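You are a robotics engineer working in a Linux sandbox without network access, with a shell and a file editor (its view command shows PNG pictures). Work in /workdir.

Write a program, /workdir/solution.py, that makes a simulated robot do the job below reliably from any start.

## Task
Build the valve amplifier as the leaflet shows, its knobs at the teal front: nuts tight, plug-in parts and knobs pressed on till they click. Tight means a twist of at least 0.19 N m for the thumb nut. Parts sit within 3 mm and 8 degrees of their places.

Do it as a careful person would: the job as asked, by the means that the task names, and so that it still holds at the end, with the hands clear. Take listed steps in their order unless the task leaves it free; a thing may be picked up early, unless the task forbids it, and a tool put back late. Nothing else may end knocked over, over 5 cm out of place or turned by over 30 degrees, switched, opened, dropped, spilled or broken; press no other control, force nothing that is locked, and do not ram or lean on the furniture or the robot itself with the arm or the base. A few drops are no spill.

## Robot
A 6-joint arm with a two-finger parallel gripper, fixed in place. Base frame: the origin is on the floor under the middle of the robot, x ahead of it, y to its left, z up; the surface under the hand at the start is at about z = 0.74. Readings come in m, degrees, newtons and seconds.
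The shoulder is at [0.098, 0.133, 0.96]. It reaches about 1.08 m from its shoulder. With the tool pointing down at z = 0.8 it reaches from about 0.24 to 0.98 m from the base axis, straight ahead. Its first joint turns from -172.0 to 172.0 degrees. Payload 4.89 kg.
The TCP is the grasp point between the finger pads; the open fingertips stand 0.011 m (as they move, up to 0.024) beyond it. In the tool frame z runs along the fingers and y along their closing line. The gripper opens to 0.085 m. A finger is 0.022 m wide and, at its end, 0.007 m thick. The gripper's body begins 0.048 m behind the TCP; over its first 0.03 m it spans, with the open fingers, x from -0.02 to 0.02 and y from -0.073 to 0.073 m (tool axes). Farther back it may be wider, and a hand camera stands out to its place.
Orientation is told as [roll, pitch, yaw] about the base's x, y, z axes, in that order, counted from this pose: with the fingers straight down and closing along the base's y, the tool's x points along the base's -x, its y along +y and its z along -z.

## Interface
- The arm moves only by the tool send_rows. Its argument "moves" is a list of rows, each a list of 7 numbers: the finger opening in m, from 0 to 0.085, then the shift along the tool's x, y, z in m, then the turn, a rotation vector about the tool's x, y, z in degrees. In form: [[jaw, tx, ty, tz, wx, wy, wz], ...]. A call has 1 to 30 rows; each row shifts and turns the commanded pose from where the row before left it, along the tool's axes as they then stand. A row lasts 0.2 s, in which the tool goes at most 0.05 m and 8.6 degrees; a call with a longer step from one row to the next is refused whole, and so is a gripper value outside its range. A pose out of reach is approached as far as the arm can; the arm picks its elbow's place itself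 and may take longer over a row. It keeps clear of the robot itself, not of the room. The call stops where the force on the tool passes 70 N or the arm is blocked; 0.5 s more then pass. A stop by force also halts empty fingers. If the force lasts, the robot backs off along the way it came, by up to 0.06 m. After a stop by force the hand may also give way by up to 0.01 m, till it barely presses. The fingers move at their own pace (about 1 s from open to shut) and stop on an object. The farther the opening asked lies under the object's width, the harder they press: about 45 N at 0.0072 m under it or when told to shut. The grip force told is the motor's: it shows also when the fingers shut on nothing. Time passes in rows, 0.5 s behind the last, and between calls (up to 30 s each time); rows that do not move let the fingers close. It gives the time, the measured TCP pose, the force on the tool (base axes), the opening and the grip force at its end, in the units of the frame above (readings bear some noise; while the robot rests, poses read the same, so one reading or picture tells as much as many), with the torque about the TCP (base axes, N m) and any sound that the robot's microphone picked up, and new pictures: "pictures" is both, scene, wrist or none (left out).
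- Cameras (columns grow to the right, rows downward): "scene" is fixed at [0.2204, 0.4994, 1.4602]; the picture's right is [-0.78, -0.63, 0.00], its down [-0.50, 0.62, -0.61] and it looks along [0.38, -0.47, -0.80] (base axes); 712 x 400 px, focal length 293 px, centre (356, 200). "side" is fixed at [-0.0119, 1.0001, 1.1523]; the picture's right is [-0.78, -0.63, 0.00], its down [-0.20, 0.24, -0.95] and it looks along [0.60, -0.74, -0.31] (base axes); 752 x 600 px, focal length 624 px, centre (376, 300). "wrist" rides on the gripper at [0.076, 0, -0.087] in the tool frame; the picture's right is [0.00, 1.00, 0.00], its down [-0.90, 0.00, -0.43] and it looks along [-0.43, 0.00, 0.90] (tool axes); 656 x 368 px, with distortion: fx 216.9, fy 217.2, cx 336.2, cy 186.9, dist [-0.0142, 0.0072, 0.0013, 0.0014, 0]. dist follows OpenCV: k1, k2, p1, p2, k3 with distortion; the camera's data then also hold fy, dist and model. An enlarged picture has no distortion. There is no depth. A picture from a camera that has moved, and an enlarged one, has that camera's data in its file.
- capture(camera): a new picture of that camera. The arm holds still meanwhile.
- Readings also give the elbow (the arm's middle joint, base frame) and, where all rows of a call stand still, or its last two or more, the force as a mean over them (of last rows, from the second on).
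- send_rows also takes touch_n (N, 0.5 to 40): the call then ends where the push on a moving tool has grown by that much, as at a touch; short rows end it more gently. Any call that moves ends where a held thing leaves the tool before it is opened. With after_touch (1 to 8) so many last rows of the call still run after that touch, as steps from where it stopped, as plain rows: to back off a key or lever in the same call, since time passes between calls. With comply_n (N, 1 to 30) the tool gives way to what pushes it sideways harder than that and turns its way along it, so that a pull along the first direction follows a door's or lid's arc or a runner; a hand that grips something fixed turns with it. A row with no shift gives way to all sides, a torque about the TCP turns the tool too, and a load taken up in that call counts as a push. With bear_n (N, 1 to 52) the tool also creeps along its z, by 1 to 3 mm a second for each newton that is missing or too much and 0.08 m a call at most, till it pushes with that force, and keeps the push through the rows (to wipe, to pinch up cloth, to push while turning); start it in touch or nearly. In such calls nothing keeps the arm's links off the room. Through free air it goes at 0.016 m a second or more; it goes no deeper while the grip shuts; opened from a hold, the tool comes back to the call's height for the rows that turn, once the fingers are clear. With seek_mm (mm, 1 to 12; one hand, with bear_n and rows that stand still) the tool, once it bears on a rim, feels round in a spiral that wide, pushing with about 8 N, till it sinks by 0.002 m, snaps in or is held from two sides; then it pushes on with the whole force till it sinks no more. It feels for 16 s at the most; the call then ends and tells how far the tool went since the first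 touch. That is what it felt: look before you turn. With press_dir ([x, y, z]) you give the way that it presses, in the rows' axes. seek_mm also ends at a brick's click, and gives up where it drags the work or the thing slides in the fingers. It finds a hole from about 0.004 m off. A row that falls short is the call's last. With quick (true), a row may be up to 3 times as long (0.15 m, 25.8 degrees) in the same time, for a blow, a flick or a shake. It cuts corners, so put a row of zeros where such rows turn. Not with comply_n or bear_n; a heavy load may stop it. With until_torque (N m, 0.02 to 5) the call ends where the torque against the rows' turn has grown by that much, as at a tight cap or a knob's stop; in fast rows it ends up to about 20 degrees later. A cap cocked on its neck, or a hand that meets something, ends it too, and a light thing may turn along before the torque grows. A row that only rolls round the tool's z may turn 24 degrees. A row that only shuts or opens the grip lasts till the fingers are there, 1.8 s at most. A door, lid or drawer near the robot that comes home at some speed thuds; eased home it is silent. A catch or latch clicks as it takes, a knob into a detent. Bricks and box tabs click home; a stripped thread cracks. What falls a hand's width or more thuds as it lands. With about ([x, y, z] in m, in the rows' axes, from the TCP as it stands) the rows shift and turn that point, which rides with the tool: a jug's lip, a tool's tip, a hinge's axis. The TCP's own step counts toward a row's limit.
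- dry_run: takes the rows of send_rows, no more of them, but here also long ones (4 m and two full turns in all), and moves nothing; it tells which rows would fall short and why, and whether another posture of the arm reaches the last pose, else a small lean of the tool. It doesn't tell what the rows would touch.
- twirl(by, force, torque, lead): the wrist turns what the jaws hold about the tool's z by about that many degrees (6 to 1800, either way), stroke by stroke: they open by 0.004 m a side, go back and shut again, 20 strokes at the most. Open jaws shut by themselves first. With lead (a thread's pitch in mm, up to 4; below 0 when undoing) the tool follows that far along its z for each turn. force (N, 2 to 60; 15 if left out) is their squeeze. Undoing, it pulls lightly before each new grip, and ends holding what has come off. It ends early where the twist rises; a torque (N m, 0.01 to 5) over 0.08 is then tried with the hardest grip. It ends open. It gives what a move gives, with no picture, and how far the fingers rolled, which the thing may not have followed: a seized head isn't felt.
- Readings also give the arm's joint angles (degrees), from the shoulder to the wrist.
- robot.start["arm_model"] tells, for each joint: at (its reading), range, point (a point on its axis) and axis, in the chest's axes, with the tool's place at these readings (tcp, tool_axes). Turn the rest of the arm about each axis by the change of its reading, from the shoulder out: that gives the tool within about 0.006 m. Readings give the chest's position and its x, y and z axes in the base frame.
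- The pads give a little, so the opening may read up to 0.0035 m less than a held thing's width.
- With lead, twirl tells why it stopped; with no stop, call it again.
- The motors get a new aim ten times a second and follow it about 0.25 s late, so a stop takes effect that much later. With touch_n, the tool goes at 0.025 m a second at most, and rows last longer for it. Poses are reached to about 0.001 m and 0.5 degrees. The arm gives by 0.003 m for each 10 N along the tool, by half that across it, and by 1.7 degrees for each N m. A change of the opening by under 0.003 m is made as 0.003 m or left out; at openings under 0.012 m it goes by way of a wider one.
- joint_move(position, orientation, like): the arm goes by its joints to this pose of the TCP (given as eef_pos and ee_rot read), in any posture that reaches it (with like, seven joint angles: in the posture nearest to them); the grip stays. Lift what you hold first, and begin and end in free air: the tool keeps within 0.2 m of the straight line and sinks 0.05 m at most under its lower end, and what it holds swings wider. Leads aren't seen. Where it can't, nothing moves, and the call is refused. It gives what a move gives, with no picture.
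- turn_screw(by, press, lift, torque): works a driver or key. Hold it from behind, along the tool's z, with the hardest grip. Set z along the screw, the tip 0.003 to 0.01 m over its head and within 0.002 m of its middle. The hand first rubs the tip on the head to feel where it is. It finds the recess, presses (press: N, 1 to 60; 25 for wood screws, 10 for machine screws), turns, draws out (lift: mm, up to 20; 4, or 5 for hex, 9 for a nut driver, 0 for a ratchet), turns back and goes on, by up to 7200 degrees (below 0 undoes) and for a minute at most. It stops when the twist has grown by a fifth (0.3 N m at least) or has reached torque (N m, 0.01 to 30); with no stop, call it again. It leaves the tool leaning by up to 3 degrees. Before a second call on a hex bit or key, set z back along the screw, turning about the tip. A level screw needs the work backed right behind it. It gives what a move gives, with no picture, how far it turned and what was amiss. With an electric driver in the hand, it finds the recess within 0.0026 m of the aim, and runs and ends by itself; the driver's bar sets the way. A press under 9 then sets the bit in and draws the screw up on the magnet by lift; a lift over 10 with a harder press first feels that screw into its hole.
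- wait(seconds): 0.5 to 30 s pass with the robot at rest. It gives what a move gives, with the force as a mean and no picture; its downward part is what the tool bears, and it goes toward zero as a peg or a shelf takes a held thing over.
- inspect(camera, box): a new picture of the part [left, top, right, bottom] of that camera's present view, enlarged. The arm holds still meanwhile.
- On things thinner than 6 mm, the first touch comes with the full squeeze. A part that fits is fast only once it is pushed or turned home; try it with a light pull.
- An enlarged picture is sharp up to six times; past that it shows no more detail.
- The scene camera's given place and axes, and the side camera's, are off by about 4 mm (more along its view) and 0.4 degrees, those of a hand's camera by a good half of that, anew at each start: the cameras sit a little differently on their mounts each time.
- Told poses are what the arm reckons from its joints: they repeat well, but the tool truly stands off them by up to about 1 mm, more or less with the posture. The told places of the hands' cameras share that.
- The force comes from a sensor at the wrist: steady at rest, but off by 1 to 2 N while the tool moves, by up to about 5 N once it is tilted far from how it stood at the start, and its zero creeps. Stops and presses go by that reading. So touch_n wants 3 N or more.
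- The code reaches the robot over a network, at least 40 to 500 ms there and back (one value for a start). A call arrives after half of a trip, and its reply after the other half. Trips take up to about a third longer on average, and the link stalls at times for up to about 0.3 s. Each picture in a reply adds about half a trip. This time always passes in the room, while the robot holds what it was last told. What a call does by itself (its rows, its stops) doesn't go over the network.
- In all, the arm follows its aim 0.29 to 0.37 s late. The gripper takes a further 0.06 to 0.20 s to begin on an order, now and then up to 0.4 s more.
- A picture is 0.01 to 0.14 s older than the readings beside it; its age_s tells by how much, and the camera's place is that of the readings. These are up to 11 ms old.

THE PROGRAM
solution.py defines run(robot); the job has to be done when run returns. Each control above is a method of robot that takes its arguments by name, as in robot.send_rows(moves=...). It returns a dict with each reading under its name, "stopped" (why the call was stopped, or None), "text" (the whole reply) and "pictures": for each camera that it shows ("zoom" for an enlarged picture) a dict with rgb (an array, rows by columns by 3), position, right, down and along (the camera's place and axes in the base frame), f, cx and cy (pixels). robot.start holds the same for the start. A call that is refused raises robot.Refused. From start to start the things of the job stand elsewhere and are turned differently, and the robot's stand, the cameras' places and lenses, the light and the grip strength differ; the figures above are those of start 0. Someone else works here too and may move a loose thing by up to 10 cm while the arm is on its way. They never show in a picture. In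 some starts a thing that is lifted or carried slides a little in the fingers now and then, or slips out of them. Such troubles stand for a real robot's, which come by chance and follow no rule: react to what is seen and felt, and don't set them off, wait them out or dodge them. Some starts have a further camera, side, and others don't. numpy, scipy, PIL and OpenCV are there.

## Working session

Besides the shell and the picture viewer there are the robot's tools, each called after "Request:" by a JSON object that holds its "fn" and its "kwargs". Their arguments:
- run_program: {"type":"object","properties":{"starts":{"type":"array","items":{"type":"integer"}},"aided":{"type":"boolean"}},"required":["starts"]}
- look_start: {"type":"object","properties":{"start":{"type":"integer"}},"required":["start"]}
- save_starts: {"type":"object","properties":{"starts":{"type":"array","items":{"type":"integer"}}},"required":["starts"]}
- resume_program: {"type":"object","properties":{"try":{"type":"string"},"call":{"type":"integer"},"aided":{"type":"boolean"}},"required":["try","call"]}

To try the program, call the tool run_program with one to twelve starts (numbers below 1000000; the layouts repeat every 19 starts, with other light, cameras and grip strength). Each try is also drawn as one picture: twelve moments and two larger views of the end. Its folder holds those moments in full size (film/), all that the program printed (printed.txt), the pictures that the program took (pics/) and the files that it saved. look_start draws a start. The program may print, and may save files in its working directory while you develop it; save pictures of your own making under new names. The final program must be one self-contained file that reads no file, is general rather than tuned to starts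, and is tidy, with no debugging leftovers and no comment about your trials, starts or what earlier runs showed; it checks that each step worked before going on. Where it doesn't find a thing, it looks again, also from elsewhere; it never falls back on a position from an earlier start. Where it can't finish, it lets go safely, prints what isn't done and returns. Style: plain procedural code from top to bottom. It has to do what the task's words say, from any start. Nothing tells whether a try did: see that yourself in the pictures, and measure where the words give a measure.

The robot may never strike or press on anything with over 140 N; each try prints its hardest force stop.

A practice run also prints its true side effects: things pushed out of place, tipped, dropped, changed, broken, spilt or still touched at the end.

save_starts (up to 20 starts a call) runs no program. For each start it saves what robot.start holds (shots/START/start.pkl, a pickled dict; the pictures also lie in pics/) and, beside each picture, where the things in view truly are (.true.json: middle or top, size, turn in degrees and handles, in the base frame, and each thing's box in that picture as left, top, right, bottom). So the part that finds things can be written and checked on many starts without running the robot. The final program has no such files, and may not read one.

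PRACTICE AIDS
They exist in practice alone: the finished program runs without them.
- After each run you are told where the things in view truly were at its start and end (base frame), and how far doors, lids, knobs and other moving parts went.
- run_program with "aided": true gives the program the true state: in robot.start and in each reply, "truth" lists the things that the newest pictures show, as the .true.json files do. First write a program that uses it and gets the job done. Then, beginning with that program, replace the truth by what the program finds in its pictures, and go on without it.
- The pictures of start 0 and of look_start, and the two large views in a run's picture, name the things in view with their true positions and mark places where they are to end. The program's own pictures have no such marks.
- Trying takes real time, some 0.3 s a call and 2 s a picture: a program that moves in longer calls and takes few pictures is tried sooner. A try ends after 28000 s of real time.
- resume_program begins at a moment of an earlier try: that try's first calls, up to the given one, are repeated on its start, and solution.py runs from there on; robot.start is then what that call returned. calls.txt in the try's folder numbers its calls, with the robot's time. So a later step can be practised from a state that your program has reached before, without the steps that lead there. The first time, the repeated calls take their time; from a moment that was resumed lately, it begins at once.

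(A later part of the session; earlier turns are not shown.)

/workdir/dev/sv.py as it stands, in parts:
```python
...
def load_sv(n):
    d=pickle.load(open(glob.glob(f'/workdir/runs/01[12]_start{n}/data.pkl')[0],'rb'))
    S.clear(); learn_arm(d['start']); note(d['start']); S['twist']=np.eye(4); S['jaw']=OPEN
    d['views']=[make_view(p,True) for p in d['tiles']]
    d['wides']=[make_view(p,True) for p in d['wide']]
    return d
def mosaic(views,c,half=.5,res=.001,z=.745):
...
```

```bash
cd /workdir/dev; cat p3_fit.py; cat p4_parts.py
```

```text
# ---------------------------------------------------------------- fitting shapes to pictures

def camera_of(view):
    return view['told'] @ S['twist'] if view['on_hand'] else view['told']


def project(view, points):
    """Pixels and depths of points in the base frame."""
    local = apply(inv(camera_of(view)), points)
    depth = np.maximum(local[..., 2:], 1e-3)
    return local[..., :2] / depth * view['f'] + view['centre'], depth[..., 0]


def locate(view, pixels, height):
    """The points at this height that the pixels show."""
    camera = camera_of(view)
    flat = (np.asarray(pixels, float) - view['centre']) / view['f']
    ray = np.concatenate([flat, np.ones_like(flat[..., :1])], -1) @ camera[:3, :3].T
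    return camera[:3, 3] + ray * (height - camera[2, 3]) / np.minimum(ray[..., 2:], -1e-3)


def sample(image, pixels):
    pixels = np.asarray(pixels, np.float32)
    grid = pixels if pixels.ndim == 3 else pixels[None]
    return cv2.remap(image, grid, None, cv2.INTER_LINEAR, borderMode=cv2.BORDER_REPLICATE).reshape(pixels.shape[:-1] + image.shape[2:])


def in_sight(view, points, others=(), border=3):
    """Which points are inside the picture and hidden neither by the hand nor by the other things."""
    pixels, depth = project(view, points)
    seen = (depth > 0.02) & np.all((pixels > border) & (pixels < np.array(view['rgb'].shape[1::-1]) - 1 - border), 1)
    eye = camera_of(view)[:3, 3]
    for shape, T in [(hand_shape(view['opening'])[:10], view['tool']), *others]:
        seen[seen] = ~hidden(shape, apply(inv(T), points[seen]), apply(inv(T), eye), 0.6 * MM)
    return seen


def visible_edges(shape, T, view, others=(), pixels_apart=5):
    eye = apply(inv(T), camera_of(view)[:3, 3])
    points, ways = edges(shape, pixels_apart * np.linalg.norm(eye) / view['f'], eye)
    keep = ~hidden(shape, points, eye) & in_sight(view, apply(T, points), others)
    return points[keep], ways[keep]


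def find_edges(view, points, ways, reach):
    """For each edge point the nearest clear edge of the picture: its normal, offset and strength."""
    pixels = project(view, points)[0]
    along = unit(project(view, points + 1e-4 * ways)[0] - pixels + 1e-9)
    normal = along[:, ::-1] * (1, -1)
    steps = np.arange(-np.ceil(2 * reach) - 2, np.ceil(2 * reach) + 2.1, 0.5)
    line = pixels[:, None] + steps[:, None] * normal[:, None]
    profile = sum(sample(view['smooth'], line + k * along[:, None]) for k in (-2, 0, 2)) / 3
    slope = np.linalg.norm(profile[:, 2:] - profile[:, :-2], axis=2)
    before, here, after = slope[:, :-2], slope[:, 1:-1], slope[:, 2:]
    strength = np.where((here >= before) & (here > after), here ** 2 / (here ** 2 + (2.5 * view['grain']) ** 2), 0)
    offset = steps[2:-2] + 0.25 * (before - after) / np.minimum(before - 2 * here + after, -1e-6)
    best = (np.arange(len(points)), (strength * here ** 0.25 * np.exp(-0.5 * (steps[2:-2] / reach) ** 2)).argmax(1))
    return normal, np.where(strength[best] > 0, offset[best], 99), strength[best]


def fit(shape, T, views, slack, reach=3 * MM, others=(), calibrate=False):
    """Move a shape till its edges lie on those of the pictures.

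    slack tells how far it may go along (mm) and about (degrees) its own axes. With calibrate, the hand
    camera's place on its mount is corrected too. Gives the pose and the share of its edges that were found.
    """
    prior = np.diag((np.r_[slack, np.zeros(6)] + 1e-4) ** -2.0)
    if calibrate:
        prior[6:, 6:] = S['certainty']
    scale = np.tile(np.repeat([MM, np.pi / 180], 3), 2)
    moved, score = np.zeros(12), 0.0
    for shrink in (1, 1, 0.7, 0.5, 0.35, 0.25, 0.15, 0.1, 0, 0, 0):
        if shrink in (1, 0.25):
            seen = [visible_edges(shape, T, view, others) for view in views]
        lhs, rhs, found = prior.copy(), -prior @ moved, []
        for view, (points, ways) in zip(views, seen):
            if len(points) < 8:
                continue
            local_from_shape = inv(camera_of(view)) @ T
            local = apply(local_from_shape, points)
            width = max(1.0, shrink * reach * view['f'] / np.median(local[:, 2]))
            normal, offset, strength = find_edges(view, apply(T, points), ways @ T[:3, :3].T, width)
            push = np.c_[normal, -(normal * local[:, :2]).sum(1) / local[:, 2]] * view['f'] / local[:, 2:]
            own = push @ local_from_shape[:3, :3]
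            jacobian = np.c_[own, np.cross(points, own), -push, -np.cross(local, push)] * scale
            weight = strength * np.maximum(0, 1 - (offset / (2 * width)) ** 2) ** 2 / (4 * width ** 2)
            lhs += jacobian.T @ (jacobian * weight[:, None])
            rhs += jacobian.T @ (weight * offset)
            found.append(strength * (np.abs(offset) < 1.3))
        if not found:
            return T, 0.0
        step = np.linalg.solve(lhs, rhs)
        moved += step
        T = T @ pose(step[:3] * MM, step[3:6])
        if calibrate:
            S['twist'] = S['twist'] @ pose(step[6:9] * MM, step[9:])
        score = np.concatenate(found).mean()
    if calibrate:
        S['certainty'] = np.linalg.inv(np.linalg.inv(lhs)[6:, 6:])
    return T, score


def make_view(picture, on_hand):
    """A picture without distortion, with what fitting needs."""
    rgb = picture['rgb']
    if 'dist' in picture:
        lens = lambda fy: np.array([[picture['f'], 0, picture['cx']], [0, fy, picture['cy']], [0, 0, 1]])
        rgb = cv2.undistort(rgb, lens(picture['fy']), np.array(picture['dist']), None, lens(picture['f']))
    smooth = cv2.GaussianBlur(np.sqrt(rgb.astype(np.float32) + 10), (0, 0), 0.8)
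    told = told_camera(picture)
    return {'rgb': rgb, 'smooth': smooth, 'grain': np.median(np.linalg.norm(np.diff(smooth, axis=1), axis=2)) + 0.02,
            'f': picture['f'], 'centre': np.array([picture['cx'], picture['cy']]), 'told': told, 'on_hand': on_hand,
            'tool': told @ inv(S['mount']) if on_hand else S['tool'], 'opening': S['reply']['width']}


# ---------------------------------------------------------------- the kit (mm; the front is towards -y)

STUDS = [(-81, -48), (81, -48), (-81, 48), (81, 48)]
SHAFTS = [(-36, -39), (0, -39), (36, -39)]
SOCKETS = [(-25, -1), (25, -1)]
CANS = [(-50, 33), (50, 33)]
FRAMES = {'transformer': (0, 37, 42, 30), 'relay': (-65, -9, 20, 27), 'regulator': (65, -9, 16, 30)}

SHAPE = {kind: np.array(prisms) for kind, prisms in {
    'chassis': [box(0, 0, 0, 16.2, 188.3, 122.5), box(0, -63.2, 1.5, 10.5, 190, 3.2)]
               + [rod(x, y, *size) for x, y in STUDS for size in ((16.2, 22.5, 10), (22.5, 69.7, 5.7), (71, 71, 4))],
    'board': [box(0, 0, -1.7, -0.3, 179.6, 115.6)]
             + [rod(x, y, 0, 0, 8.2) for x, y in STUDS]
             + [rod(x, y, *size) for x, y in CANS for size in ((0, 5, 27.6), (5, 5, 22.8))]
             + [box(x, y, low, 5, w + rim, d + rim) for x, y, w, d in FRAMES.values() for low, rim in ((0, 5.6), (5, 0.8))]
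             + [rod(x, y, *size) for x, y in SOCKETS for size in ((0, 21, 26.8), (21, 21, 23))]
             + [box(x, y, 0, 9.5, 16, 16) for x, y in SHAFTS]
             + [rod(x, y, *size) for x, y in SHAFTS for size in ((9.5, 48.3, 6), (49.5, 49.5, 4.2))],
    'plate': [box(0, 0, -3, -0.25, 189.65, 123.8), box(0, 31.6, 0, 18, 55, 15.4), box(0, -59, 0, 0, 186, 3.2)]
             + [rod(x, y, 0, 0, size) for places, size in ((STUDS, 7.4), (SHAFTS, 9), (SOCKETS, 26)) for x, y in places],
    'capacitor': [rod(0, 0, 0, 28.1, 21.7), rod(0, 0, 18.5, 21.5, 21.95)],
    'transformer': [box(0, 0, 0.8, 27.7, 41.1, 29.1), box(0, -0.2, 28.5, 28.5, 34, 22)],
    'regulator': [box(0, 0, 0.1, 8.9, 15.4, 29.5), box(0, 0, 9, 29, 15.4, 28.1)],
    'relay': [box(0, 0, 0.3, 25.7, 19.4, 26.6)],
    'sleeve': [rod(0, 0, 0.4, 34, 15), rod(0, 0, 34, 34, 6.8)],
    'nut': [rod(0, 0, 4.2, 13.6, 24.4), rod(0, 0, 13.6, 13.6, 6.8)],
    'knob': [rod(0, 0, 1.2, 15.4, 21), rod(0, 0, 16.6, 16.6, 18.6)],
    'valve': [rod(0, 0, 17, 54, 22), rod(0, 0, 44, 48, 19)],
    'holder': [box(0, 0, 0.6, 21.5, 89.6, 35.6), rod(-27, 0, 21.5, 21.5, 23.3), rod(27, 0, 21.5, 21.5, 23.3)],
}.items()}
SOLID = {kind: shape[shape[:, 4] > shape[:, 3]] for kind, shape in SHAPE.items()}
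SOLID.update({kind: np.array([prism]) for kind, prism in {
    'capacitor': rod(0, 0, 0, 28.5, 22), 'transformer': box(0, 0, 0, 28, 42, 30), 'regulator': box(0, 0, 0, 29, 16, 30),
    'relay': box(0, 0, 0, 26, 20, 27), 'sleeve': rod(0, 0, 0, 34, 15), 'nut': rod(0, 0, 0, 13.6, 24.4),
    'knob': rod(0, 0, 0, 16.5, 21), 'valve': rod(0, 0, 0, 68, 22)}.items()})

ROUND = ('capacitor', 'sleeve', 'nut', 'knob', 'valve')

# Where a part is held: x, y and height of the fingertips, and its widths along x and y there.
GRIP = {
    'board': [(x, y, 6, 26.8, 26.8) for x, y in SOCKETS], 'plate': [(0, 32, 3, 56, 16)],
    'capacitor': [(0, 0, 12, 22, 22)], 'transformer': [(0, 0, 11, 42, 30)], 'regulator': [(0, 0, 15, 16, 28.5)],
    'relay': [(0, 0, 13, 20, 27)], 'sleeve': [(0, 0, 17, 15, 15)], 'nut': [(0, 0, 3.5, 24.4, 24.4)],
    'knob': [(0, 0, 4, 21, 21)], 'valve': [(0, 0, 40, 22, 22)],
}
```

```bash
cd /workdir/dev; cat p5_plan.py; cat devlib.py; cat ../solution.py
```

```text
# ---------------------------------------------------------------- keeping clear

@functools.lru_cache(500)
def outline(key):
    """Points on the edges of a shape, the middle of these and their greatest distance from it."""
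    points = edges(np.frombuffer(key).reshape(-1, 7), 4 * MM)[0]
    middle = (points.min(0) + points.max(0)) / 2
    return points, middle, np.linalg.norm(points - middle, axis=1).max()


def gap(shape, T, others):
    """The least distance from a shape to the others, up to 30 mm."""
    points, middle, radius = outline(shape.tobytes())
    least, back = 30 * MM, inv(T)
    for other, U in others:
        theirs, centre, size = outline(other.tobytes())
        relative = back @ U
        if distance(shape, apply(relative, [centre]))[0] < size + least:
            mine = apply(inv(relative), points)
            mine = mine[np.linalg.norm(mine - centre, axis=1) < size + least]
            least = min(least, distance(shape, apply(relative, theirs)).min(), distance(other, mine).min(initial=1))
    return least


def lowest(shape, T):
    """How high the lowest point of a shape is above the table."""
    return apply(T, outline(shape.tobytes())[0])[:, 2].min() - S['table']


def standing(*left_out):
    """All that stands on the table."""
    return [(SOLID[t['kind']], t['T']) for t in S['things'] if all(t is not o for o in left_out)] + S['clutter']


def room(T, opening, others):
    """The room round the hand and arm in a pose; below zero where the pose can't be taken."""
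    arm = solve_arm(T)
    if arm is None:
        return -1.0
    hand = hand_shape(round(opening, 4))
    links = min([(arm[1][:, 2] - S['table']).min()] + [distance(shape, apply(inv(U), arm[1])).min() for shape, U in others])
    return min(links - 0.085, lowest(hand[2:], T) - 2 * MM, gap(hand[:6], T, others), gap(hand[6:], T, others) - 4 * MM)


def travel(goal, jaw=None):
    """Rise, swing over everything and come down to the goal."""
    held = S['held']
    bodies = [(hand_shape(OPEN if held is None else round(S['reply']['width'], 3)), np.eye(4))]
    if held is not None:
        bodies.append((SOLID[held['kind']], S['grip']))
    others = standing(held)
    for height in (0.0, 0.06, 0.1, 0.14, 0.2, 0.3):
        ends = [raised(T, max(0, height - min(lowest(shape, T @ G) for shape, G in bodies))) for T in (S['aim'], goal)]
        way = sweep(*ends)
        if way is None:
            continue
        checked = [P for A, B in zip([ends[0]] + way, way) for P in between(A, B, 0.02, 10)]
        near = len(checked) < 3
        if all(solve_arm(P) is not None for P in way) and all(
                min(gap(shape, P @ G, others), lowest(shape, P @ G)) > (0.003 if near else 0.015)
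                for P in checked for shape, G in bodies):
            return send(between(S['aim'], ends[0]) + way + between(ends[1], goal), jaw)
    return None


# ---------------------------------------------------------------- looking

def look(point, size):
    """An enlarged wrist picture of what lies within size of a point."""
    lens = S['lens']
    local = apply(inv(S['tool'] @ S['mount'] @ S['twist']), point)
    middle = local[:2] / local[2] * lens['f'] + (lens['cx'], lens['cy'])
    frame = np.array(lens['rgb'].shape[1::-1])
    half = np.minimum(max(45, size * lens['f'] / local[2]), frame / 2)
    middle = np.clip(middle, half, frame - half)
    reply = S['robot'].inspect(camera='wrist', box=[int(v) for v in (*(middle - half), *(middle + half))])
    S['looks'] += 1
    change = inv(S['tool'] @ S['mount']) @ told_camera(reply['pictures']['zoom'])
    S['mount'] = S['mount'] @ pose(change[:3, 3] / S['looks'], turn_of(change) / S['looks'])
    return make_view(reply['pictures']['zoom'], True)


def look_at(thing, margin=15 * MM):
    points, middle, radius = outline(SOLID[thing['kind']].tobytes())
    return look(apply(thing['T'], middle), radius + margin)


def viewpoint(point, yaw, lean, height):
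    """The hand's pose that puts the camera this high above a point and aims it there."""
    T = hand_pose((0, 0, 0), yaw, lean)
    camera = T @ S['mount']
    ray = camera[:3, 2] - 0.1 * camera[:3, 1]
    return at(T, point + ray * height / ray[2] - camera[:3, 3])


# ---------------------------------------------------------------- choosing grasps

def upright(T):
    return T[2, 2] > 0.9


def grasps(thing, leans):
    """Ways to hold a part as it lies: the hand's pose in the part's frame and the width."""
    kind, T = thing['kind'], thing['T']
    for x, y, tip, *widths in GRIP[kind]:
        top = SOLID[kind][:, 4].max()
        if upright(T):
            angles = range(0, 360, 15 if kind in ROUND or kind == 'board' else 90)
            ways = [(yawed((0, 0, 0), a)[:3, 0], widths[a // 90 % 2]) for a in angles]
            up, point = UP, np.array([x, y, tip + 7]) * MM
        else:
            up, point = np.round(T[2, :3]), np.array([0, 0, top / 2])
            sizes = (*np.multiply(widths, MM), top)
            ways = [(sign * np.eye(3)[k], sizes[k] / MM) for k in range(3) for sign in (-1, 1) if up[k] == 0]
        for (closing, width), lean in itertools.product(ways, leans):
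            G = np.eye(4)
            G[:3, :3] = np.array([np.cross(up, closing), closing, -up]).T
            G = at(G, point) @ pose(turn=(0, lean, 0)) @ pose((0, 0, 7 * MM - fingertip(width * MM)))
            yield G, width * MM


def clear_of_floor(kind, G, width, *attitudes):
    """Shift a grasp so that the pads stay above what the part rests on, in each attitude."""
    pads = apply(G, outline(hand_shape(round(width, 4))[:2].tobytes())[0])
    solid = outline(SOLID[kind].tobytes())[0]
    for T in attitudes:
        up = np.round(T[2, :3])
        floor = 0 if up[2] == 1 else (solid @ up).min()
        G = at(G, G[:3, 3] + up * max(0, floor + 2.5 * MM - (pads @ up).min()))
    return G


def plan(thing, goals, leans, least=1.5 * MM):
    """The best grasp that takes a part from where it is to one of the goals, which come with a cost each."""
    kind, T = thing['kind'], thing['T']
    others = standing(thing)
    own = [(SOLID[kind], T)]
    options = []
    for G, width in grasps(thing, leans):
        G = clear_of_floor(kind, G, width, T, goals[0][0])
        if solve_arm(raised(T @ G, 0.1)) is None:
            continue
        free = min(room(T @ G, width + 14 * MM, others), gap(hand_shape(round(width + 14 * MM, 4))[6:], T @ G, own) - 2 * MM)
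        if free > least:
            options += [(cost + 12 * MM / free + 20 * width + 8 * (2 + (T @ G)[2, 2] + (goal @ G)[2, 2]), G, width, goal)
                        for goal, cost in goals if abs((goal @ G)[2, 1]) < 0.2 and (goal @ G)[2, 2] < -0.5]
    best = (np.inf,)
    for cost, G, width, goal in sorted(options, key=lambda option: option[0]):
        if cost + 0.4 > best[0]:
            break
        if solve_arm(raised(goal @ G, 0.09)) is not None:
            free = room(goal @ G, width + 4 * MM, others)
            if free > least and cost + 12 * MM / free < best[0]:
                best = cost + 12 * MM / free, G, width, goal
    return best[1:] or None
import pickle, time, os
exec(open('/workdir/dev/p1_motion.py').read())
def begin(robot):
    S['robot']=robot; learn_arm(robot.start); note(robot.start); S['jaw']=OPEN
def proj0(c,P):
    P=np.atleast_2d(P)-c['position']; z=P@c['along']
    return np.c_[c['cx']+c['f']*(P@c['right'])/z,c['cy']+c['f']*(P@c['down'])/z],z
def zoom0(P,hw):
    C=S['tool']@S['mount']; c=dict(S['robot'].start['pictures']['wrist'],position=C[:3,3],right=C[:3,0],down=C[:3,1],along=C[:3,2])
    (uv,),(d,)=proj0(c,P); w=max(55,hw*c['f']/d); h=w*368/656
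    return S['robot'].inspect(camera='wrist',box=[int(max(0,uv[0]-w)),int(max(0,uv[1]-h)),int(min(656,uv[0]+w)),int(min(368,uv[1]+h))])['pictures']['zoom']
for _f in ('p2_shapes','p3_fit','p4_parts','p5_plan'): exec(open(f'/workdir/dev/{_f}.py').read())
np.set_printoptions(precision=3,suppress=True,linewidth=200)
def draw(view,items,k=2,others=(),gain=1.3):
    im=cv2.resize(np.clip(view['rgb'][...,::-1]*gain,0,255).astype(np.uint8),None,fx=k,fy=k,interpolation=cv2.INTER_CUBIC)
    for shape,T in items:
        p,w=visible_edges(shape,T,view,others)
        if len(p)==0: continue
        n,o,s=find_edges(view,apply(T,p),w@T[:3,:3].T,1.0)
        for (u,v),oo,ss in zip(project(view,apply(T,p))[0],o,s):
            cv2.circle(im,(int(((u+.5)*k-.5)*16),int(((v+.5)*k-.5)*16)),16,(0,255,255) if abs(oo)<1.3 and ss>.5 else (255,0,255),-1,cv2.LINE_AA,4)
    return im
def refine_prism(shape,i,T,views,free,reach=(4,3,2,1.5,1,1,1)):
    """dev: fit the free columns of prism i"""
    shape=shape.copy()
    for r in reach:
        A=[];b=[];W=[]
        for v in views:
            eye=apply(inv(T),camera_of(v)[:3,3])
            p,w=edges(shape[i:i+1],0.001,eye)
            k=~hidden(shape,p,eye)&in_sight(v,apply(T,p));p,w=p[k],w[k]
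            if len(p)<5: continue
            n,o,s=find_edges(v,apply(T,p),w@T[:3,:3].T,r)
            rd,x,y,z0,z1,a,bb=shape[i]
            t=(p[:,2]-z0)/(z1-z0) if z1>z0 else np.ones(len(p));Z=0*t
            D={'x':np.c_[Z+1,Z,Z],'y':np.c_[Z,Z+1,Z],'b':np.c_[Z,Z,1-t],'t':np.c_[Z,Z,t],'w':np.c_[(p[:,0]-x)/a/2,(p[:,1]-y)/a/2*rd,Z],'d':np.c_[Z,(p[:,1]-y)/bb/2,Z]}
            u0=project(v,apply(T,p))[0]
            A.append(np.array([((project(v,apply(T,p+D[f]*1e-4))[0]-u0)*n).sum(1)*10 for f in free]).T);b.append(o);W.append(s*np.maximum(0,1-(o/(2*r))**2)**2)
        A=np.vstack(A);b=np.concatenate(b);W=np.concatenate(W)
        d=np.linalg.solve(A.T@(A*W[:,None])+np.eye(len(free)),A.T@(W*b))*MM
        for f,dd in zip(free,d):
            if f=='x':shape[i,1]+=dd
            if f=='y':shape[i,2]+=dd
            if f=='t':
                if shape[i,3]==shape[i,4]: shape[i,3]+=dd
                shape[i,4]+=dd
            if f=='b':shape[i,3]+=dd
            if f=='w':
                shape[i,5]+=dd/2
                if shape[i,0]:shape[i,6]+=dd/2
            if f=='d':shape[i,6]+=dd/2
    print(i,'rod' if shape[i,0] else 'box',np.round(shape[i,1:]*[1000,1000,1000,1000,2000,2000],2),'w',W.mean().round(2))
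    return shape
def ortho_med(views,F,z,hw=.1,hh=.07,res=.0002,step=10,gain=1.5):
    xs=np.arange(-hw,hw+1e-9,res);ys=-np.arange(-hh,hh+1e-9,res)
    g=apply(F,np.stack(list(np.meshgrid(xs,ys))+[np.full((len(ys),len(xs)),z)],-1));st=[]
    for v in views:
        uv=project(v,g)[0];o=sample(v['rgb'],uv).astype(np.float32)
        o[np.any((uv<0)|(uv>np.array(v['rgb'].shape[1::-1])-1),-1)]=np.nan;st.append(o)
    im=np.clip(np.nan_to_num(np.nanmedian(st,0))*gain,0,255).astype(np.uint8)[...,::-1].copy()
    for k in range(-400,401,step):
        u=int(round((k*MM+hw)/res));v=int(round((hh-k*MM)/res))
        if 0<=u<im.shape[1]: cv2.line(im,(u,0),(u,8),(0,255,255),1);cv2.putText(im,str(k),(u-10,22),0,0.35,(0,255,255),1)
        if 0<=v<im.shape[0]: cv2.line(im,(0,v),(8,v),(0,255,255),1);cv2.putText(im,str(k),(10,v+4),0,0.35,(0,255,255),1)
    return im
def tile_pose(az,radius,table=0.74):
    out=np.array([np.cos(np.radians(az)),np.sin(np.radians(az)),0])
    lean=20 if radius>0.85 else 0
    ahead=0.2 if lean else 0.06
    T=hand_pose((0,0,0),az,lean)
    return at(T,S['shoulder']*[1,1,0]+(radius-ahead)*out+(table+0.41)*UP-T[:3,:3]@S['mount'][:3,3])
KIND={'amplifier chassis':'chassis','amplifier board':'board','top plate':'plate','spacer sleeve':'sleeve','transformer':'transformer','speaker relay':'relay','finned regulator':'regulator','can capacitor':'capacitor','radio valve':'valve','control knob':'knob'}
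def seed(truth):
    S.update(things=[],clutter=[],tall=[],held=None,table=.7404,twist=np.eye(4),looks=1,certainty=np.diag(np.repeat([2,.4],3)**-2.))
    for t in truth:
        k=KIND.get(t['name'])
        if k is None: continue
        c=np.array(t['centre'])
        if t['tilt']>45: T=yawed(c,t['yaw']+180)@pose(turn=(0,90,0))@pose((0,0,-t['size'][2]/2))
        else: T=yawed((*c[:2],t['foot_top_z'][0]+{'board':.002,'plate':.003}.get(k,0)+.0004),t['yaw'])
        if k=='chassis': T=T@pose((0,.0015,0))
        S['things'].append({'kind':k,'T':T})
def one(k,i=0): return [t for t in S['things'] if t['kind']==k][i]
def fmt(T): return f"{np.round(T[:3,3]*1000,1)} {np.round(turn_of(T),1)}"
def rep(tag,r):
    print(tag,'|',str(r['stopped']).replace('the force on the tool changed by as much as was asked; the commanded pose now lies on the row\'s line, as far along as the tool got','touch'),'| z',round(r['eef_pos'][2]*1000,1),'F',np.round(r['contact_force'],1),'w',round(r['width']*1000,1),'g',r['grip_force'],{k:r[k] for k in r if k not in('eef_pos','ee_rot','contact_force','ft_torque','width','grip_force','joint angles','stopped','text','pictures','elbow','chest position','chest axes','truth','clock','mean force') and not k.startswith(('joints allow','stopped in','hardest press'))} or '')

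def snap(name,view,items,others=(),k=1):
    cv2.imwrite(name+'.png',draw(view,items,k=k,others=others,gain=1.2)[::-1,::-1])
def calib(th):
    views=[];P=th['T'][:3,3];az=heading(P-S['shoulder'])
    for yaw,lean,h in ((-150,-10,.22),(-80,10,.2),(0,-20,.3),(0,15,.18),(80,10,.2),(150,-10,.22)):
        if travel(viewpoint(P,az+yaw,lean,h)) is None: print('no view',yaw);continue
        views.append(look_at(th))
    c=S['certainty']
    for reach in (4,1.5):
        S['certainty']=c
        th['T'],s=fit(SHAPE[th['kind']],th['T'],views,(5,5,3,1,1,3),reach*MM,calibrate=True)
    print('calib',round(s,2),np.round(S['twist'][:3,3]*1000,2),np.round(turn_of(S['twist']),2),fmt(th['T']))
def in_hand(th,tag,slack=(3,3,3,4,4,4)):
    th['T']=S['tool']@S['grip']
    v=look_at(th,8*MM)
    T,s=fit(SHAPE[th['kind']],v['tool']@S['seen'],[v],slack,2*MM)
    new=inv(v['tool'])@T;d=new@inv(S['seen']);c=outline(SOLID[th['kind']].tobytes())[1]
    print(tag,'inhand',round(s,2),'shift(tool)',np.round((apply(new,c)-apply(S['seen'],c))*1000,2),'turn',np.round(turn_of(d),2))
    snap(tag,v,[(SHAPE[th['kind']],T)])
    return new
def xpick(th,G,width,tag):
    travel(raised(th['T']@G,.06),OPEN)
    v=look_at(th);T=th['T']
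    sl=np.abs(T[:3,:3].T)@(4,4,0) ,np.abs(T[:3,:3].T)@(0,0,0 if th['kind'] in ROUND and upright(T) else 5)
    th['T'],s=fit(SHAPE[th['kind']],T,[v],np.r_[sl],(7 if th['kind'] in('nut','knob') else 3)*MM,others=standing(th))
    print(tag,'prefit',round(s,2),np.round((th['T']-T)[:3,3]*1000,1))
    send(between(S['aim'],raised(th['T']@G,.035)),width+14*MM)
    r=send(between(S['aim'],th['T']@G),touch_n=6)
    if r['stopped']: rep('down',r)
    r=send([S['aim']],0)
    m=inv(th['T']@G)@S['tool'];S['grip']=inv(G@pose(m[:3,3]*(1,0,1),turn_of(m)*(0,1,0)))
    S['held']=th
    S['seen']=S['grip'];S['seen']=in_hand(th,tag+'_0',tool_slack(th)*2)
    r=send(between(S['aim'],raised(S['aim'],.04),.01));print('w',r['width'],r['stopped'])

def restore(robot,run):
    S.update(pickle.load(open(f'/workdir/runs/{run}/S.pkl','rb')));S['robot']=robot
    S['reply']=robot.start;note(robot.start)
    if 'lens' not in S: S['lens']=pickle.load(open('/workdir/shots/'+str(int(run.split('start')[1])%19)+'/start.pkl','rb'))['pictures']['wrist']
def store(): pickle.dump({k:S[k] for k in S if k not in('robot','reply')},open('S.pkl','wb'))
def where(ref): return fmt(inv(ref)@S['tool']@S['grip'])

def tool_slack(th):
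    R=np.abs(S['grip'][:3,:3].T)
    return np.r_[R@(2,.7,2),R@(.7,3,.7)]
def xrelease(th,w,by=.006):
    th['T']=S['tool']@S['grip']
    send([S['aim']],w+by);S['held']=None
    send(between(S['aim'],raised(S['aim'],.06),.02))
def xstand(th,spot,tag):
    goals=[(yawed((*spot,S['table']),a),0) for a in range(0,360,20)]
    if plan(th,goals,(-55,-45,-35,35,45,55)) is None:
        T=th['T'];T=yawed((0,0,0),heading(spot)+180-heading(T[:3,2]))@T
        G,w,goal=plan(th,[(at(T,(*spot,th['T'][2,3])),0)],(0,15,-15))
        xpick(th,G,w,tag+'m');travel(raised(goal,.01)@inv(S['grip']))
        r=send(between(S['aim'],raised(goal,-.004)@inv(S['grip']),.002),touch_n=4);rep('set',r);xrelease(th,w);th['T']=goal
    t=time.time();G,w,goal=plan(th,goals,(-55,-45,-35,35,45,55));print(tag,fmt(G),w,fmt(goal),round(time.time()-t,1))
    xpick(th,G,w,tag)
    if travel(raised(goal,.02)@inv(S['grip'])) is None: print('NO WAY')
    S['grip']=in_hand(th,tag+'_1',tool_slack(th))
    send(between(S['aim'],raised(goal,.006)@inv(S['grip'])))
    r=send(between(S['aim'],raised(goal,-.004)@inv(S['grip']),.002),touch_n=4);rep('set',r);print(where(goal))
    xrelease(th,w,.016)
    th['T']=yawed((*th['T'][:2,3],S['table']),heading(th['T'][:3,0]))
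def xplug(th,ref,local,tag,yaws=(0,),hover=.04,forces=(20,35)):
    G,w,goal=plan(th,[(ref['T']@local@yawed((0,0,0),a),0) for a in yaws],(0,));print(tag,fmt(G),w)
    if th['kind'] in ROUND:
        a=heading(G[:3,1])-90;th['T']=th['T']@yawed((0,0,0),a);goal=goal@yawed((0,0,0),a);G=yawed((0,0,0),-a)@G
    local=inv(ref['T'])@goal
    xpick(th,G,w,tag)
    r=travel(raised(goal,hover)@inv(S['grip']))
    if r is None or r['stopped']: print('NO WAY',r and r['stopped']);store();raise SystemExit
    v=look_at(ref);th['T']=S['tool']@S['grip'];T,s=fit(SHAPE[ref['kind']],ref['T'],[v],(3,3,0,0,0,2),others=standing(ref));print('ref',round(s,2),fmt(inv(ref['T'])@T));ref['T']=T
    snap(tag+'_r',v,[(SHAPE[ref['kind']],T)],standing(ref))
    goal=ref['T']@local
    new=in_hand(th,tag+'_2',tool_slack(th))
    S['grip']=new if th['kind'] in('plate','board') else at(S['grip'],S['grip'][:3,3]+(0,0,(new-S['seen'])[2,3]))
    send(between(S['aim'],raised(goal,hover-.005)@inv(S['grip'])))
    r=send(between(S['aim'],raised(goal,-.003)@inv(S['grip']),.002),touch_n=5);rep('down',r);print(where(goal))
    for f in forces:
        r=send([S['aim']]*5,bear_n=f);rep(f'bear{f}',r);print(where(goal))
        if r.get('heard'): break
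    if forces: r=send([S['aim']]*3,bear_n=2)
    return w,goal
exec(open('/workdir/dev/devlib.py').read())
def tw(**k):
    r=note(S['robot'].twirl(**k));S['aim']=S['tool'];print(k,[l for l in r['text'].split('\n')[12:]],'z',r['eef_pos'][2],r['ft_torque'],r['contact_force']);return r
def run(robot):
    restore(robot,'019_start27');S['aim']=S['tool'];S['held']=None;S['jaw']=.038
    b,c,p=one('board'),one('chassis'),one('plate')
    n=one('nut',3);seat=p['T']@pose((-.081,-.048,0));n['T']=raised(seat,.004)
    def nut(tag):
        v=look_at(n);n['T'],s=fit(SHAPE['nut'],n['T'],[v],(.3,.3,5,1,1,0),2*MM);print(tag,round(s,2),fmt(inv(seat)@n['T']));snap(tag,v,[(SHAPE['nut'],n['T'])])
    nut('n0')
    for k in range(4):
        r=tw(by=720,force=15,torque=.25,lead=1.0);nut(f'n{k+1}')
        if 'twist' in r['text'] or 'tight' in r['text']: break
    send(between(S['aim'],raised(S['aim'],.05),.02))
    for i in (0,1):
        v=one('valve',i)
        w,goal=xplug(v,b,pose((SOCKETS[i][0]*MM,-.001,0)),f'v{i}',range(0,360,15),.05,(6,12,20,30));xrelease(v,w)
    for i in (0,1,2):
        v=one('knob',i)
        w,goal=xplug(v,b,pose((SHAFTS[i][0]*MM,-.039,.038)),f'k{i}',range(0,360,15),.03,(6,12,20,30));xrelease(v,w)
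    travel(viewpoint(c['T'][:3,3],20,20,.22),OPEN);v=look_at(c);snap('end',v,[])
    store()
```

```bash
cd /workdir; tail -n +40 runs/020_start27/printed.txt | cut -c1-400; ls runs/020_start27; cat dev/sv.py; cat dev/survey_collect.py; cat dev/mock.py; cat /tmp/tr.txt | head -30
```

```text
k0 [ 0.   0.  28.3] [ 46.6 173.9   0. ] 0.021
k0 prefit 0.95 [ 0.3 -0.6 -0. ]
k0_0 inhand 0.91 shift(tool) [-0.4   0.11  0.61] turn [-0.22 -0.27  0.  ]
w 0.0205 None
ref 0.92 [-0.2 -0.7  0. ] [-0.   0.   0.3]
k0_2 inhand 0.88 shift(tool) [ 1.09 -0.   -1.21] turn [-0.03  1.24 -0.  ]
down | stopped in row 14: touch | z 833.1 F [ 0.2 -0.6  0.6] w 20.5 g 37.5 
[0.2 0.3 3. ] [-0.2 -0.2  0. ]
bear6 | None | z 833.0 F [-0.7 -1.5  5.4] w 20.5 g 38.0 
[0.3 0.3 2.9] [-0.2 -0.2  0. ]
bear12 | None | z 832.9 F [-2.4 -1.9 12.3] w 20.5 g 38.1 
[0.3 0.2 2.8] [-0.2 -0.2  0. ]
bear20 | None | z 831.1 F [-2.5 -3.8 16.3] w 20.8 g 37.8 {'heard': 'snap'}
[ 0.2 -0.1  1. ] [-0.2 -0.4  0. ]
k1 [ 0.   0.  28.3] [ 68.9 166.3   0. ] 0.021
k1 prefit 0.89 [ 1.  -0.6  0. ]
k1_0 inhand 0.91 shift(tool) [-0.18  0.1   0.74] turn [-0.4   0.12  0.  ]
w 0.0208 None
ref 0.89 [-0.2  0.   0. ] [-0.  -0.   0.3]
k1_2 inhand 0.92 shift(tool) [ 0.19  0.03 -0.38] turn [-0.09 -0.45  0.  ]
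down | stopped in row 14: touch | z 833.6 F [ 0.7 -0.6  0.8] w 20.8 g 37.9 
[ 0.1 -0.4  2.1] [-0.2  0.1  0.2]
bear6 | None | z 833.5 F [ 0.1 -0.8  5.4] w 20.8 g 37.5 
[ 0.1 -0.4  2. ] [-0.2  0.1  0.2]
bear12 | None | z 833.4 F [ 1.  -1.6  9.4] w 20.8 g 37.7 
[ 0.3 -0.7  1.9] [-0.4  0.1  0.2]
bear20 | None | z 831.1 F [-3.1 -2.  17.6] w 20.8 g 37.8 {'heard': 'snap'}
[ 0.1 -0.3 -0.4] [-0.2  0.1  0.2]
k2 [ 0.   0.  28.3] [127.3 127.3   0. ] 0.021
k2 prefit 0.9 [-1.8 -0.4  0. ]
k2_0 inhand 0.88 shift(tool) [-0.25  0.12  0.47] turn [-0.07 -0.1  -0.  ]
w 0.0208 None
ref 0.94 [0.2 0.  0. ] [0.  0.  0.1]
k2_2 inhand 0.86 shift(tool) [ 0.09  0.01 -0.14] turn [-0.18  0.01 -0.  ]
down | stopped in row 15: touch | z 833.5 F [0.6 0.  0.6] w 20.8 g 38.2 
[-0.1 -0.2  1.8] [-0.   0.   0.1]
bear6 | None | z 833.4 F [ 0.  -0.6  5. ] w 20.8 g 37.4 
[-0.2 -0.   1.7] [-0.   0.   0.1]
bear12 | None | z 833.3 F [ 0.5 -1.  11.7] w 20.8 g 37.6 
[-0.5  0.1  1.6] [0.2 0.1 0.1]
bear20 | None | z 830.1 F [-3.4 -0.4 16.1] w 20.5 g 38.1 {'heard': 'snap'}
[-0.7  0.2 -1.6] [0.1 0.1 0.1]
S.pkl
calls.txt
end.png
film
film.png
k0_0.png
k0_2.png
k0_r.png
k1_0.png
k1_2.png
k1_r.png
k2_0.png
k2_2.png
k2_r.png
n0.png
n1.png
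n2.png
n3.png
pics
printed.txt
solution.py
v0_0.png
v0_2.png
v0_r.png
v1_0.png
v1_2.png
v1_r.png
exec(open('/workdir/dev/devlib.py').read())
import glob
def load_sv(n):
    d=pickle.load(open(glob.glob(f'/workdir/runs/01[12]_start{n}/data.pkl')[0],'rb'))
    S.clear(); learn_arm(d['start']); note(d['start']); S['twist']=np.eye(4); S['jaw']=OPEN
    d['views']=[make_view(p,True) for p in d['tiles']]
    d['wides']=[make_view(p,True) for p in d['wide']]
    return d
def mosaic(views,c,half=.5,res=.001,z=.745):
    xs=np.arange(-half,half,res)
    g=np.stack([c[0]-xs[:,None]+0*xs,c[1]-xs[None]+0*xs[:,None],np.full((len(xs),len(xs)),z)],-1)
    best=np.full(g.shape[:2],1e9);im=np.zeros(g.shape,np.uint8)
    for v in views:
        uv,dep=project(v,g);h,w=v['rgb'].shape[:2]
        ok=(uv>0).all(-1)&(uv<(w-1,h-1)).all(-1)
        d=np.where(ok,np.linalg.norm((g-camera_of(v)[:3,3])[...,:2],axis=-1),1e9)
        m=d<best;im[m]=sample(v['rgb'],uv)[m];best[m]=d[m]
    return im
exec(open('/workdir/dev/devlib.py').read())
def run(robot):
    begin(robot)
    tr=robot.start['truth']
    data={'truth':tr,'start':robot.start,'wide':[],'tiles':[]}
    az=heading(S['tool'][:3,3]-S['shoulder'])
    c=np.mean([t['centre'] for t in tr if t['name'] in('amplifier board','top plate','amplifier chassis')],0)
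    for a in (az,heading(c-S['shoulder'])):
        out=np.array([np.cos(np.radians(a)),np.sin(np.radians(a)),0])
        r=send(sweep(S['aim'],hand_pose(S['shoulder']*[1,1,0]+0.62*out+1.15*UP,a,15)),pictures='wrist')
        data['wide'].append(r['pictures']['wrist'])
    a0=heading(c-S['shoulder'])
    for k,(radius,n) in enumerate(((0.38,1),(0.58,1.5),(0.78,1.5),(0.98,1))):
        for j in np.arange(-n,n+.1)[::(-1)**k]:
            a=a0+np.degrees(j*0.3/radius)
            r=send(sweep(S['aim'],tile_pose(a,radius)))
            if r['stopped']: print(radius,j,r['stopped'])
            data['tiles'].append(robot.inspect(camera='wrist',box=[172,20,500,204])['pictures']['zoom'])
    pickle.dump(data,open('data.pkl','wb'))
# thin kinematic mock: only for catching crashes
import sys,pickle,numpy as np,os,cv2
from scipy.spatial.transform import Rotation as Rt
n=int(sys.argv[1]) if len(sys.argv)>1 else 8
import glob
d=pickle.load(open(glob.glob(f'/workdir/runs/01[12]_start{n}/data.pkl')[0],'rb'))
D=np.diag([-1.,1,-1])
class R:
    class Refused(Exception): pass
    start=d['start']
    def __init__(s):
        s.T=np.eye(4);s.T[:3,:3]=Rt.from_euler('xyz',s.start['ee_rot'],degrees=True).as_matrix()@D;s.T[:3,3]=s.start['eef_pos'];s.w=.085
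        p=s.start['pictures']['wrist'];C=np.eye(4);C[:3,:3]=np.array([p['right'],p['down'],p['along']]).T;C[:3,3]=p['position'];s.M=np.linalg.inv(s.T)@C
    def rep(s,**k): return dict(eef_pos=s.T[:3,3].tolist(),ee_rot=Rt.from_matrix(s.T[:3,:3]@D).as_euler('xyz',degrees=True).tolist(),contact_force=[0,0,0],ft_torque=[0,0,0],width=s.w,grip_force=0,stopped=None,text='',clock=0,**{'joint angles':[0]*7},**k)
    def send_rows(s,moves,**k):
        assert 1<=len(moves)<=30
        for m in moves:
            assert np.linalg.norm(m[1:4])<=.05 and np.linalg.norm(m[4:])<=8.6,m
            X=np.eye(4);X[:3,:3]=Rt.from_rotvec(m[4:],degrees=True).as_matrix();X[:3,3]=m[1:4];s.T=s.T@X;s.w=max(m[0],.02)
        return s.rep()
    def twirl(s,**k): return s.rep()
    def wait(s,**k): return s.rep()
    def inspect(s,camera,box):
        C=s.T@s.M;k=368/(box[3]-box[1]);p=s.start['pictures']['wrist']
        return {'pictures':{'zoom':dict(rgb=np.full((368,int(k*(box[2]-box[0])),3),100,np.uint8),position=C[:3,3],right=C[:3,0],down=C[:3,1],along=C[:3,2],f=p['f']*k,cx=(p['cx']-box[0])*k,cy=(p['cy']-box[1])*k)}}
os.makedirs('/tmp/mock',exist_ok=True);os.chdir('/tmp/mock')
g={};exec(open('/workdir/solution.py').read(),g);g['run'](R())
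--- 0
   amplifier board [0.797, 0.591, 0.78] [0.18, 0.116, 0.052] -88.0 0 [0.754, 0.806] 
   amplifier chassis [0.574, 0.376, 0.776] [0.19, 0.127, 0.071] 90.0 0 [0.74, 0.811] 
   can capacitor [0.423, 0.414, 0.751] [0.022, 0.022, 0.029] 148.0 90 [0.74, 0.762] 
   can capacitor [0.622, 0.674, 0.751] [0.022, 0.022, 0.029] -84.0 90 [0.74, 0.762] 
   control knob [0.535, 0.509, 0.748] [0.021, 0.021, 0.016] -81.0 0 [0.74, 0.756] 
   control knob [0.665, 0.543, 0.748] [0.021, 0.021, 0.016] -57.0 0 [0.74, 0.756] 
   finned regulator [0.436, 0.504, 0.748] [0.016, 0.03, 0.029] 168.0 90 [0.74, 0.756] 
   radio valve [0.725, 0.189, 0.779] [0.022, 0.022, 0.068] -69.0 0 [0.745, 0.813] 
   radio valve [0.745, 0.139, 0.779] [0.022, 0.022, 0.068] -69.0 0 [0.745, 0.813] 
   spacer sleeve [0.45, 0.086, 0.757] [0.015, 0.015, 0.034] 165.0 0 [0.74, 0.774] 
   spacer sleeve [0.45, 0.247, 0.757] [0.015, 0.015, 0.034] 169.0 0 [0.74, 0.774] 
   spacer sleeve [0.683, 0.308, 0.757] [0.015, 0.015, 0.034] -131.0 0 [0.74, 0.774] 
   spacer sleeve [0.764, 0.061, 0.757] [0.015, 0.015, 0.034] -166.0 0 [0.74, 0.774] 
   speaker relay [0.744, 0.464, 0.75] [0.02, 0.027, 0.026] 85.0 90 [0.74, 0.76] 
   top plate [0.798, 0.335, 0.764] [0.19, 0.124, 0.021] -91.0 0 [0.754, 0.775] 
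   transformer [0.551, 0.662, 0.754] [0.042, 0.03, 0.028] -90.0 0 [0.74, 0.768] 
--- 1
   amplifier board [0.781, -0.766, 0.78] [0.18, 0.116, 0.052] 170.0 0 [0.754, 0.806] 
   amplifier chassis [0.552, -0.476, 0.776] [0.19, 0.127, 0.071] 4.0 0 [0.74, 0.811] 
   can capacitor [0.401, -0.485, 0.751] [0.022, 0.022, 0.029] -129.0 90 [0.74, 0.762] 
   can capacitor [0.529, -0.582, 0.751] [0.022, 0.022, 0.029] -23.0 90 [0.74, 0.762] 
   control knob [0.594, -0.585, 0.748] [0.021, 0.021, 0.016] 169.0 0 [0.74, 0.756] 
   control knob [0.695, -0.628, 0.748] [0.021, 0.021, 0.016] 75.0 0 [0.74, 0.756] 
   finned regulator [0.804, -0.538, 0.748] [0.016, 0.03, 0.029] 137.0 90 [0.74, 0.756] 
   radio valve [0.274, -0.765, 0.779] [0.022, 0.022, 0.068] 150.0 0 [0.745, 0.813] 
   radio valve [0.321, -0.793, 0.779] [0.022, 0.022, 0.068] 150.0 0 [0.745, 0.813] 
   spacer sleeve [0.29, -0.851, 0.757] [0.015, 0.015, 0.034] 4.0 0 [0.74, 0.774] 
   spacer sleeve [0.292, -0.666, 0.757] [0.015, 0.015, 0.034] 150.0 0 [0.74, 0.774] 
   spacer sleeve [0.459, -0.598, 0.757] [0.015, 0.015, 0.034] 20.0 0 [0.74, 0.774] 
```

View /workdir/runs/020_start27/end.png

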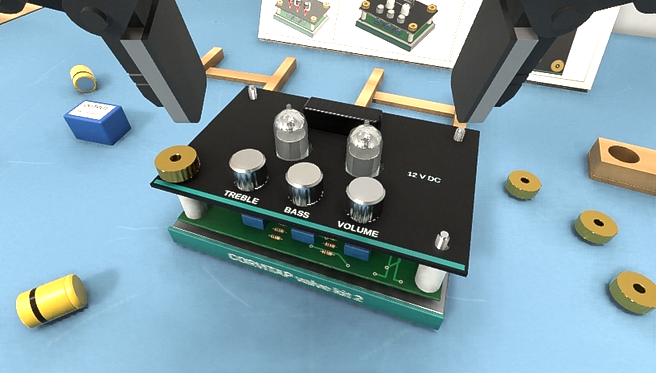

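```bash
cd /workdir
cat dev/m1.py | head -20; cat > /tmp/a.py <<'E'
exec(open('/workdir/dev/sv.py').read())
for n in (0,1,5,9):
    d=load_sv(n)
    c=np.mean([t['centre'] for t in d['truth'] if t['name'] in('amplifier board','top plate','amplifier chassis')],0)
    im=mosaic(d['views'],c,half=.55,res=.0011)
    cv2.imwrite(f'/tmp/mo{n}.png',im[...,::-1])
E
python3 /tmp/a.py
```

```text
exec(open('/workdir/dev/devlib.py').read())
def load(run):
    d=pickle.load(open(f'/workdir/runs/{run}/data.pkl','rb'));X,F,P=pickle.load(open(f'/workdir/runs/{run}/X.pkl','rb'))
    s=pickle.load(open('/workdir/shots/8/start.pkl','rb'));learn_arm(s);note(s);S['twist']=X
    return d,F,{k:[make_view(a[0],True) for a in d[k]] for k in ('amplifier board','amplifier chassis','top plate')}
def strength(views,T,p,w):
    out=[]
    for v in views:
        P=apply(T,p);uv=project(v,P)[0];al=unit(project(v,P+1e-4*(w@T[:3,:3].T))[0]-uv);n=al[:,::-1]*(1,-1)
        g=np.linalg.norm(sample(v['smooth'],uv+.5*n)-sample(v['smooth'],uv-.5*n),axis=1)
        ok=np.all((uv>2)&(uv<[650,365]),1)
        out.append(np.sqrt(g[ok]))
    return np.concatenate(out).mean()
def peaks(views,T,mk,As,Zs,n=5):
    M=np.array([[strength(views,T,*edges(np.array([mk(a,z)]),.002)) for a in As] for z in Zs])
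    pk=(M==ndimage.maximum_filter(M,5));I=np.argwhere(pk);I=I[np.argsort(-M[pk])][:n]
    return [(round(float(As[j]),1),round(float(Zs[i]),1),round(float(M[i,j]),2)) for i,j in I]
def centre(views,T,pr):
    b=max((strength(views,T,*edges(np.array([pr])+[0,dx*MM,dy*MM,0,0,0,0],.002)),round(dx,1),round(dy,1)) for dx in np.arange(-1.2,1.21,.2) for dy in np.arange(-1.2,1.21,.2))
    return np.round([pr[1]*1000+b[1],pr[2]*1000+b[2],b[0]],2)
```

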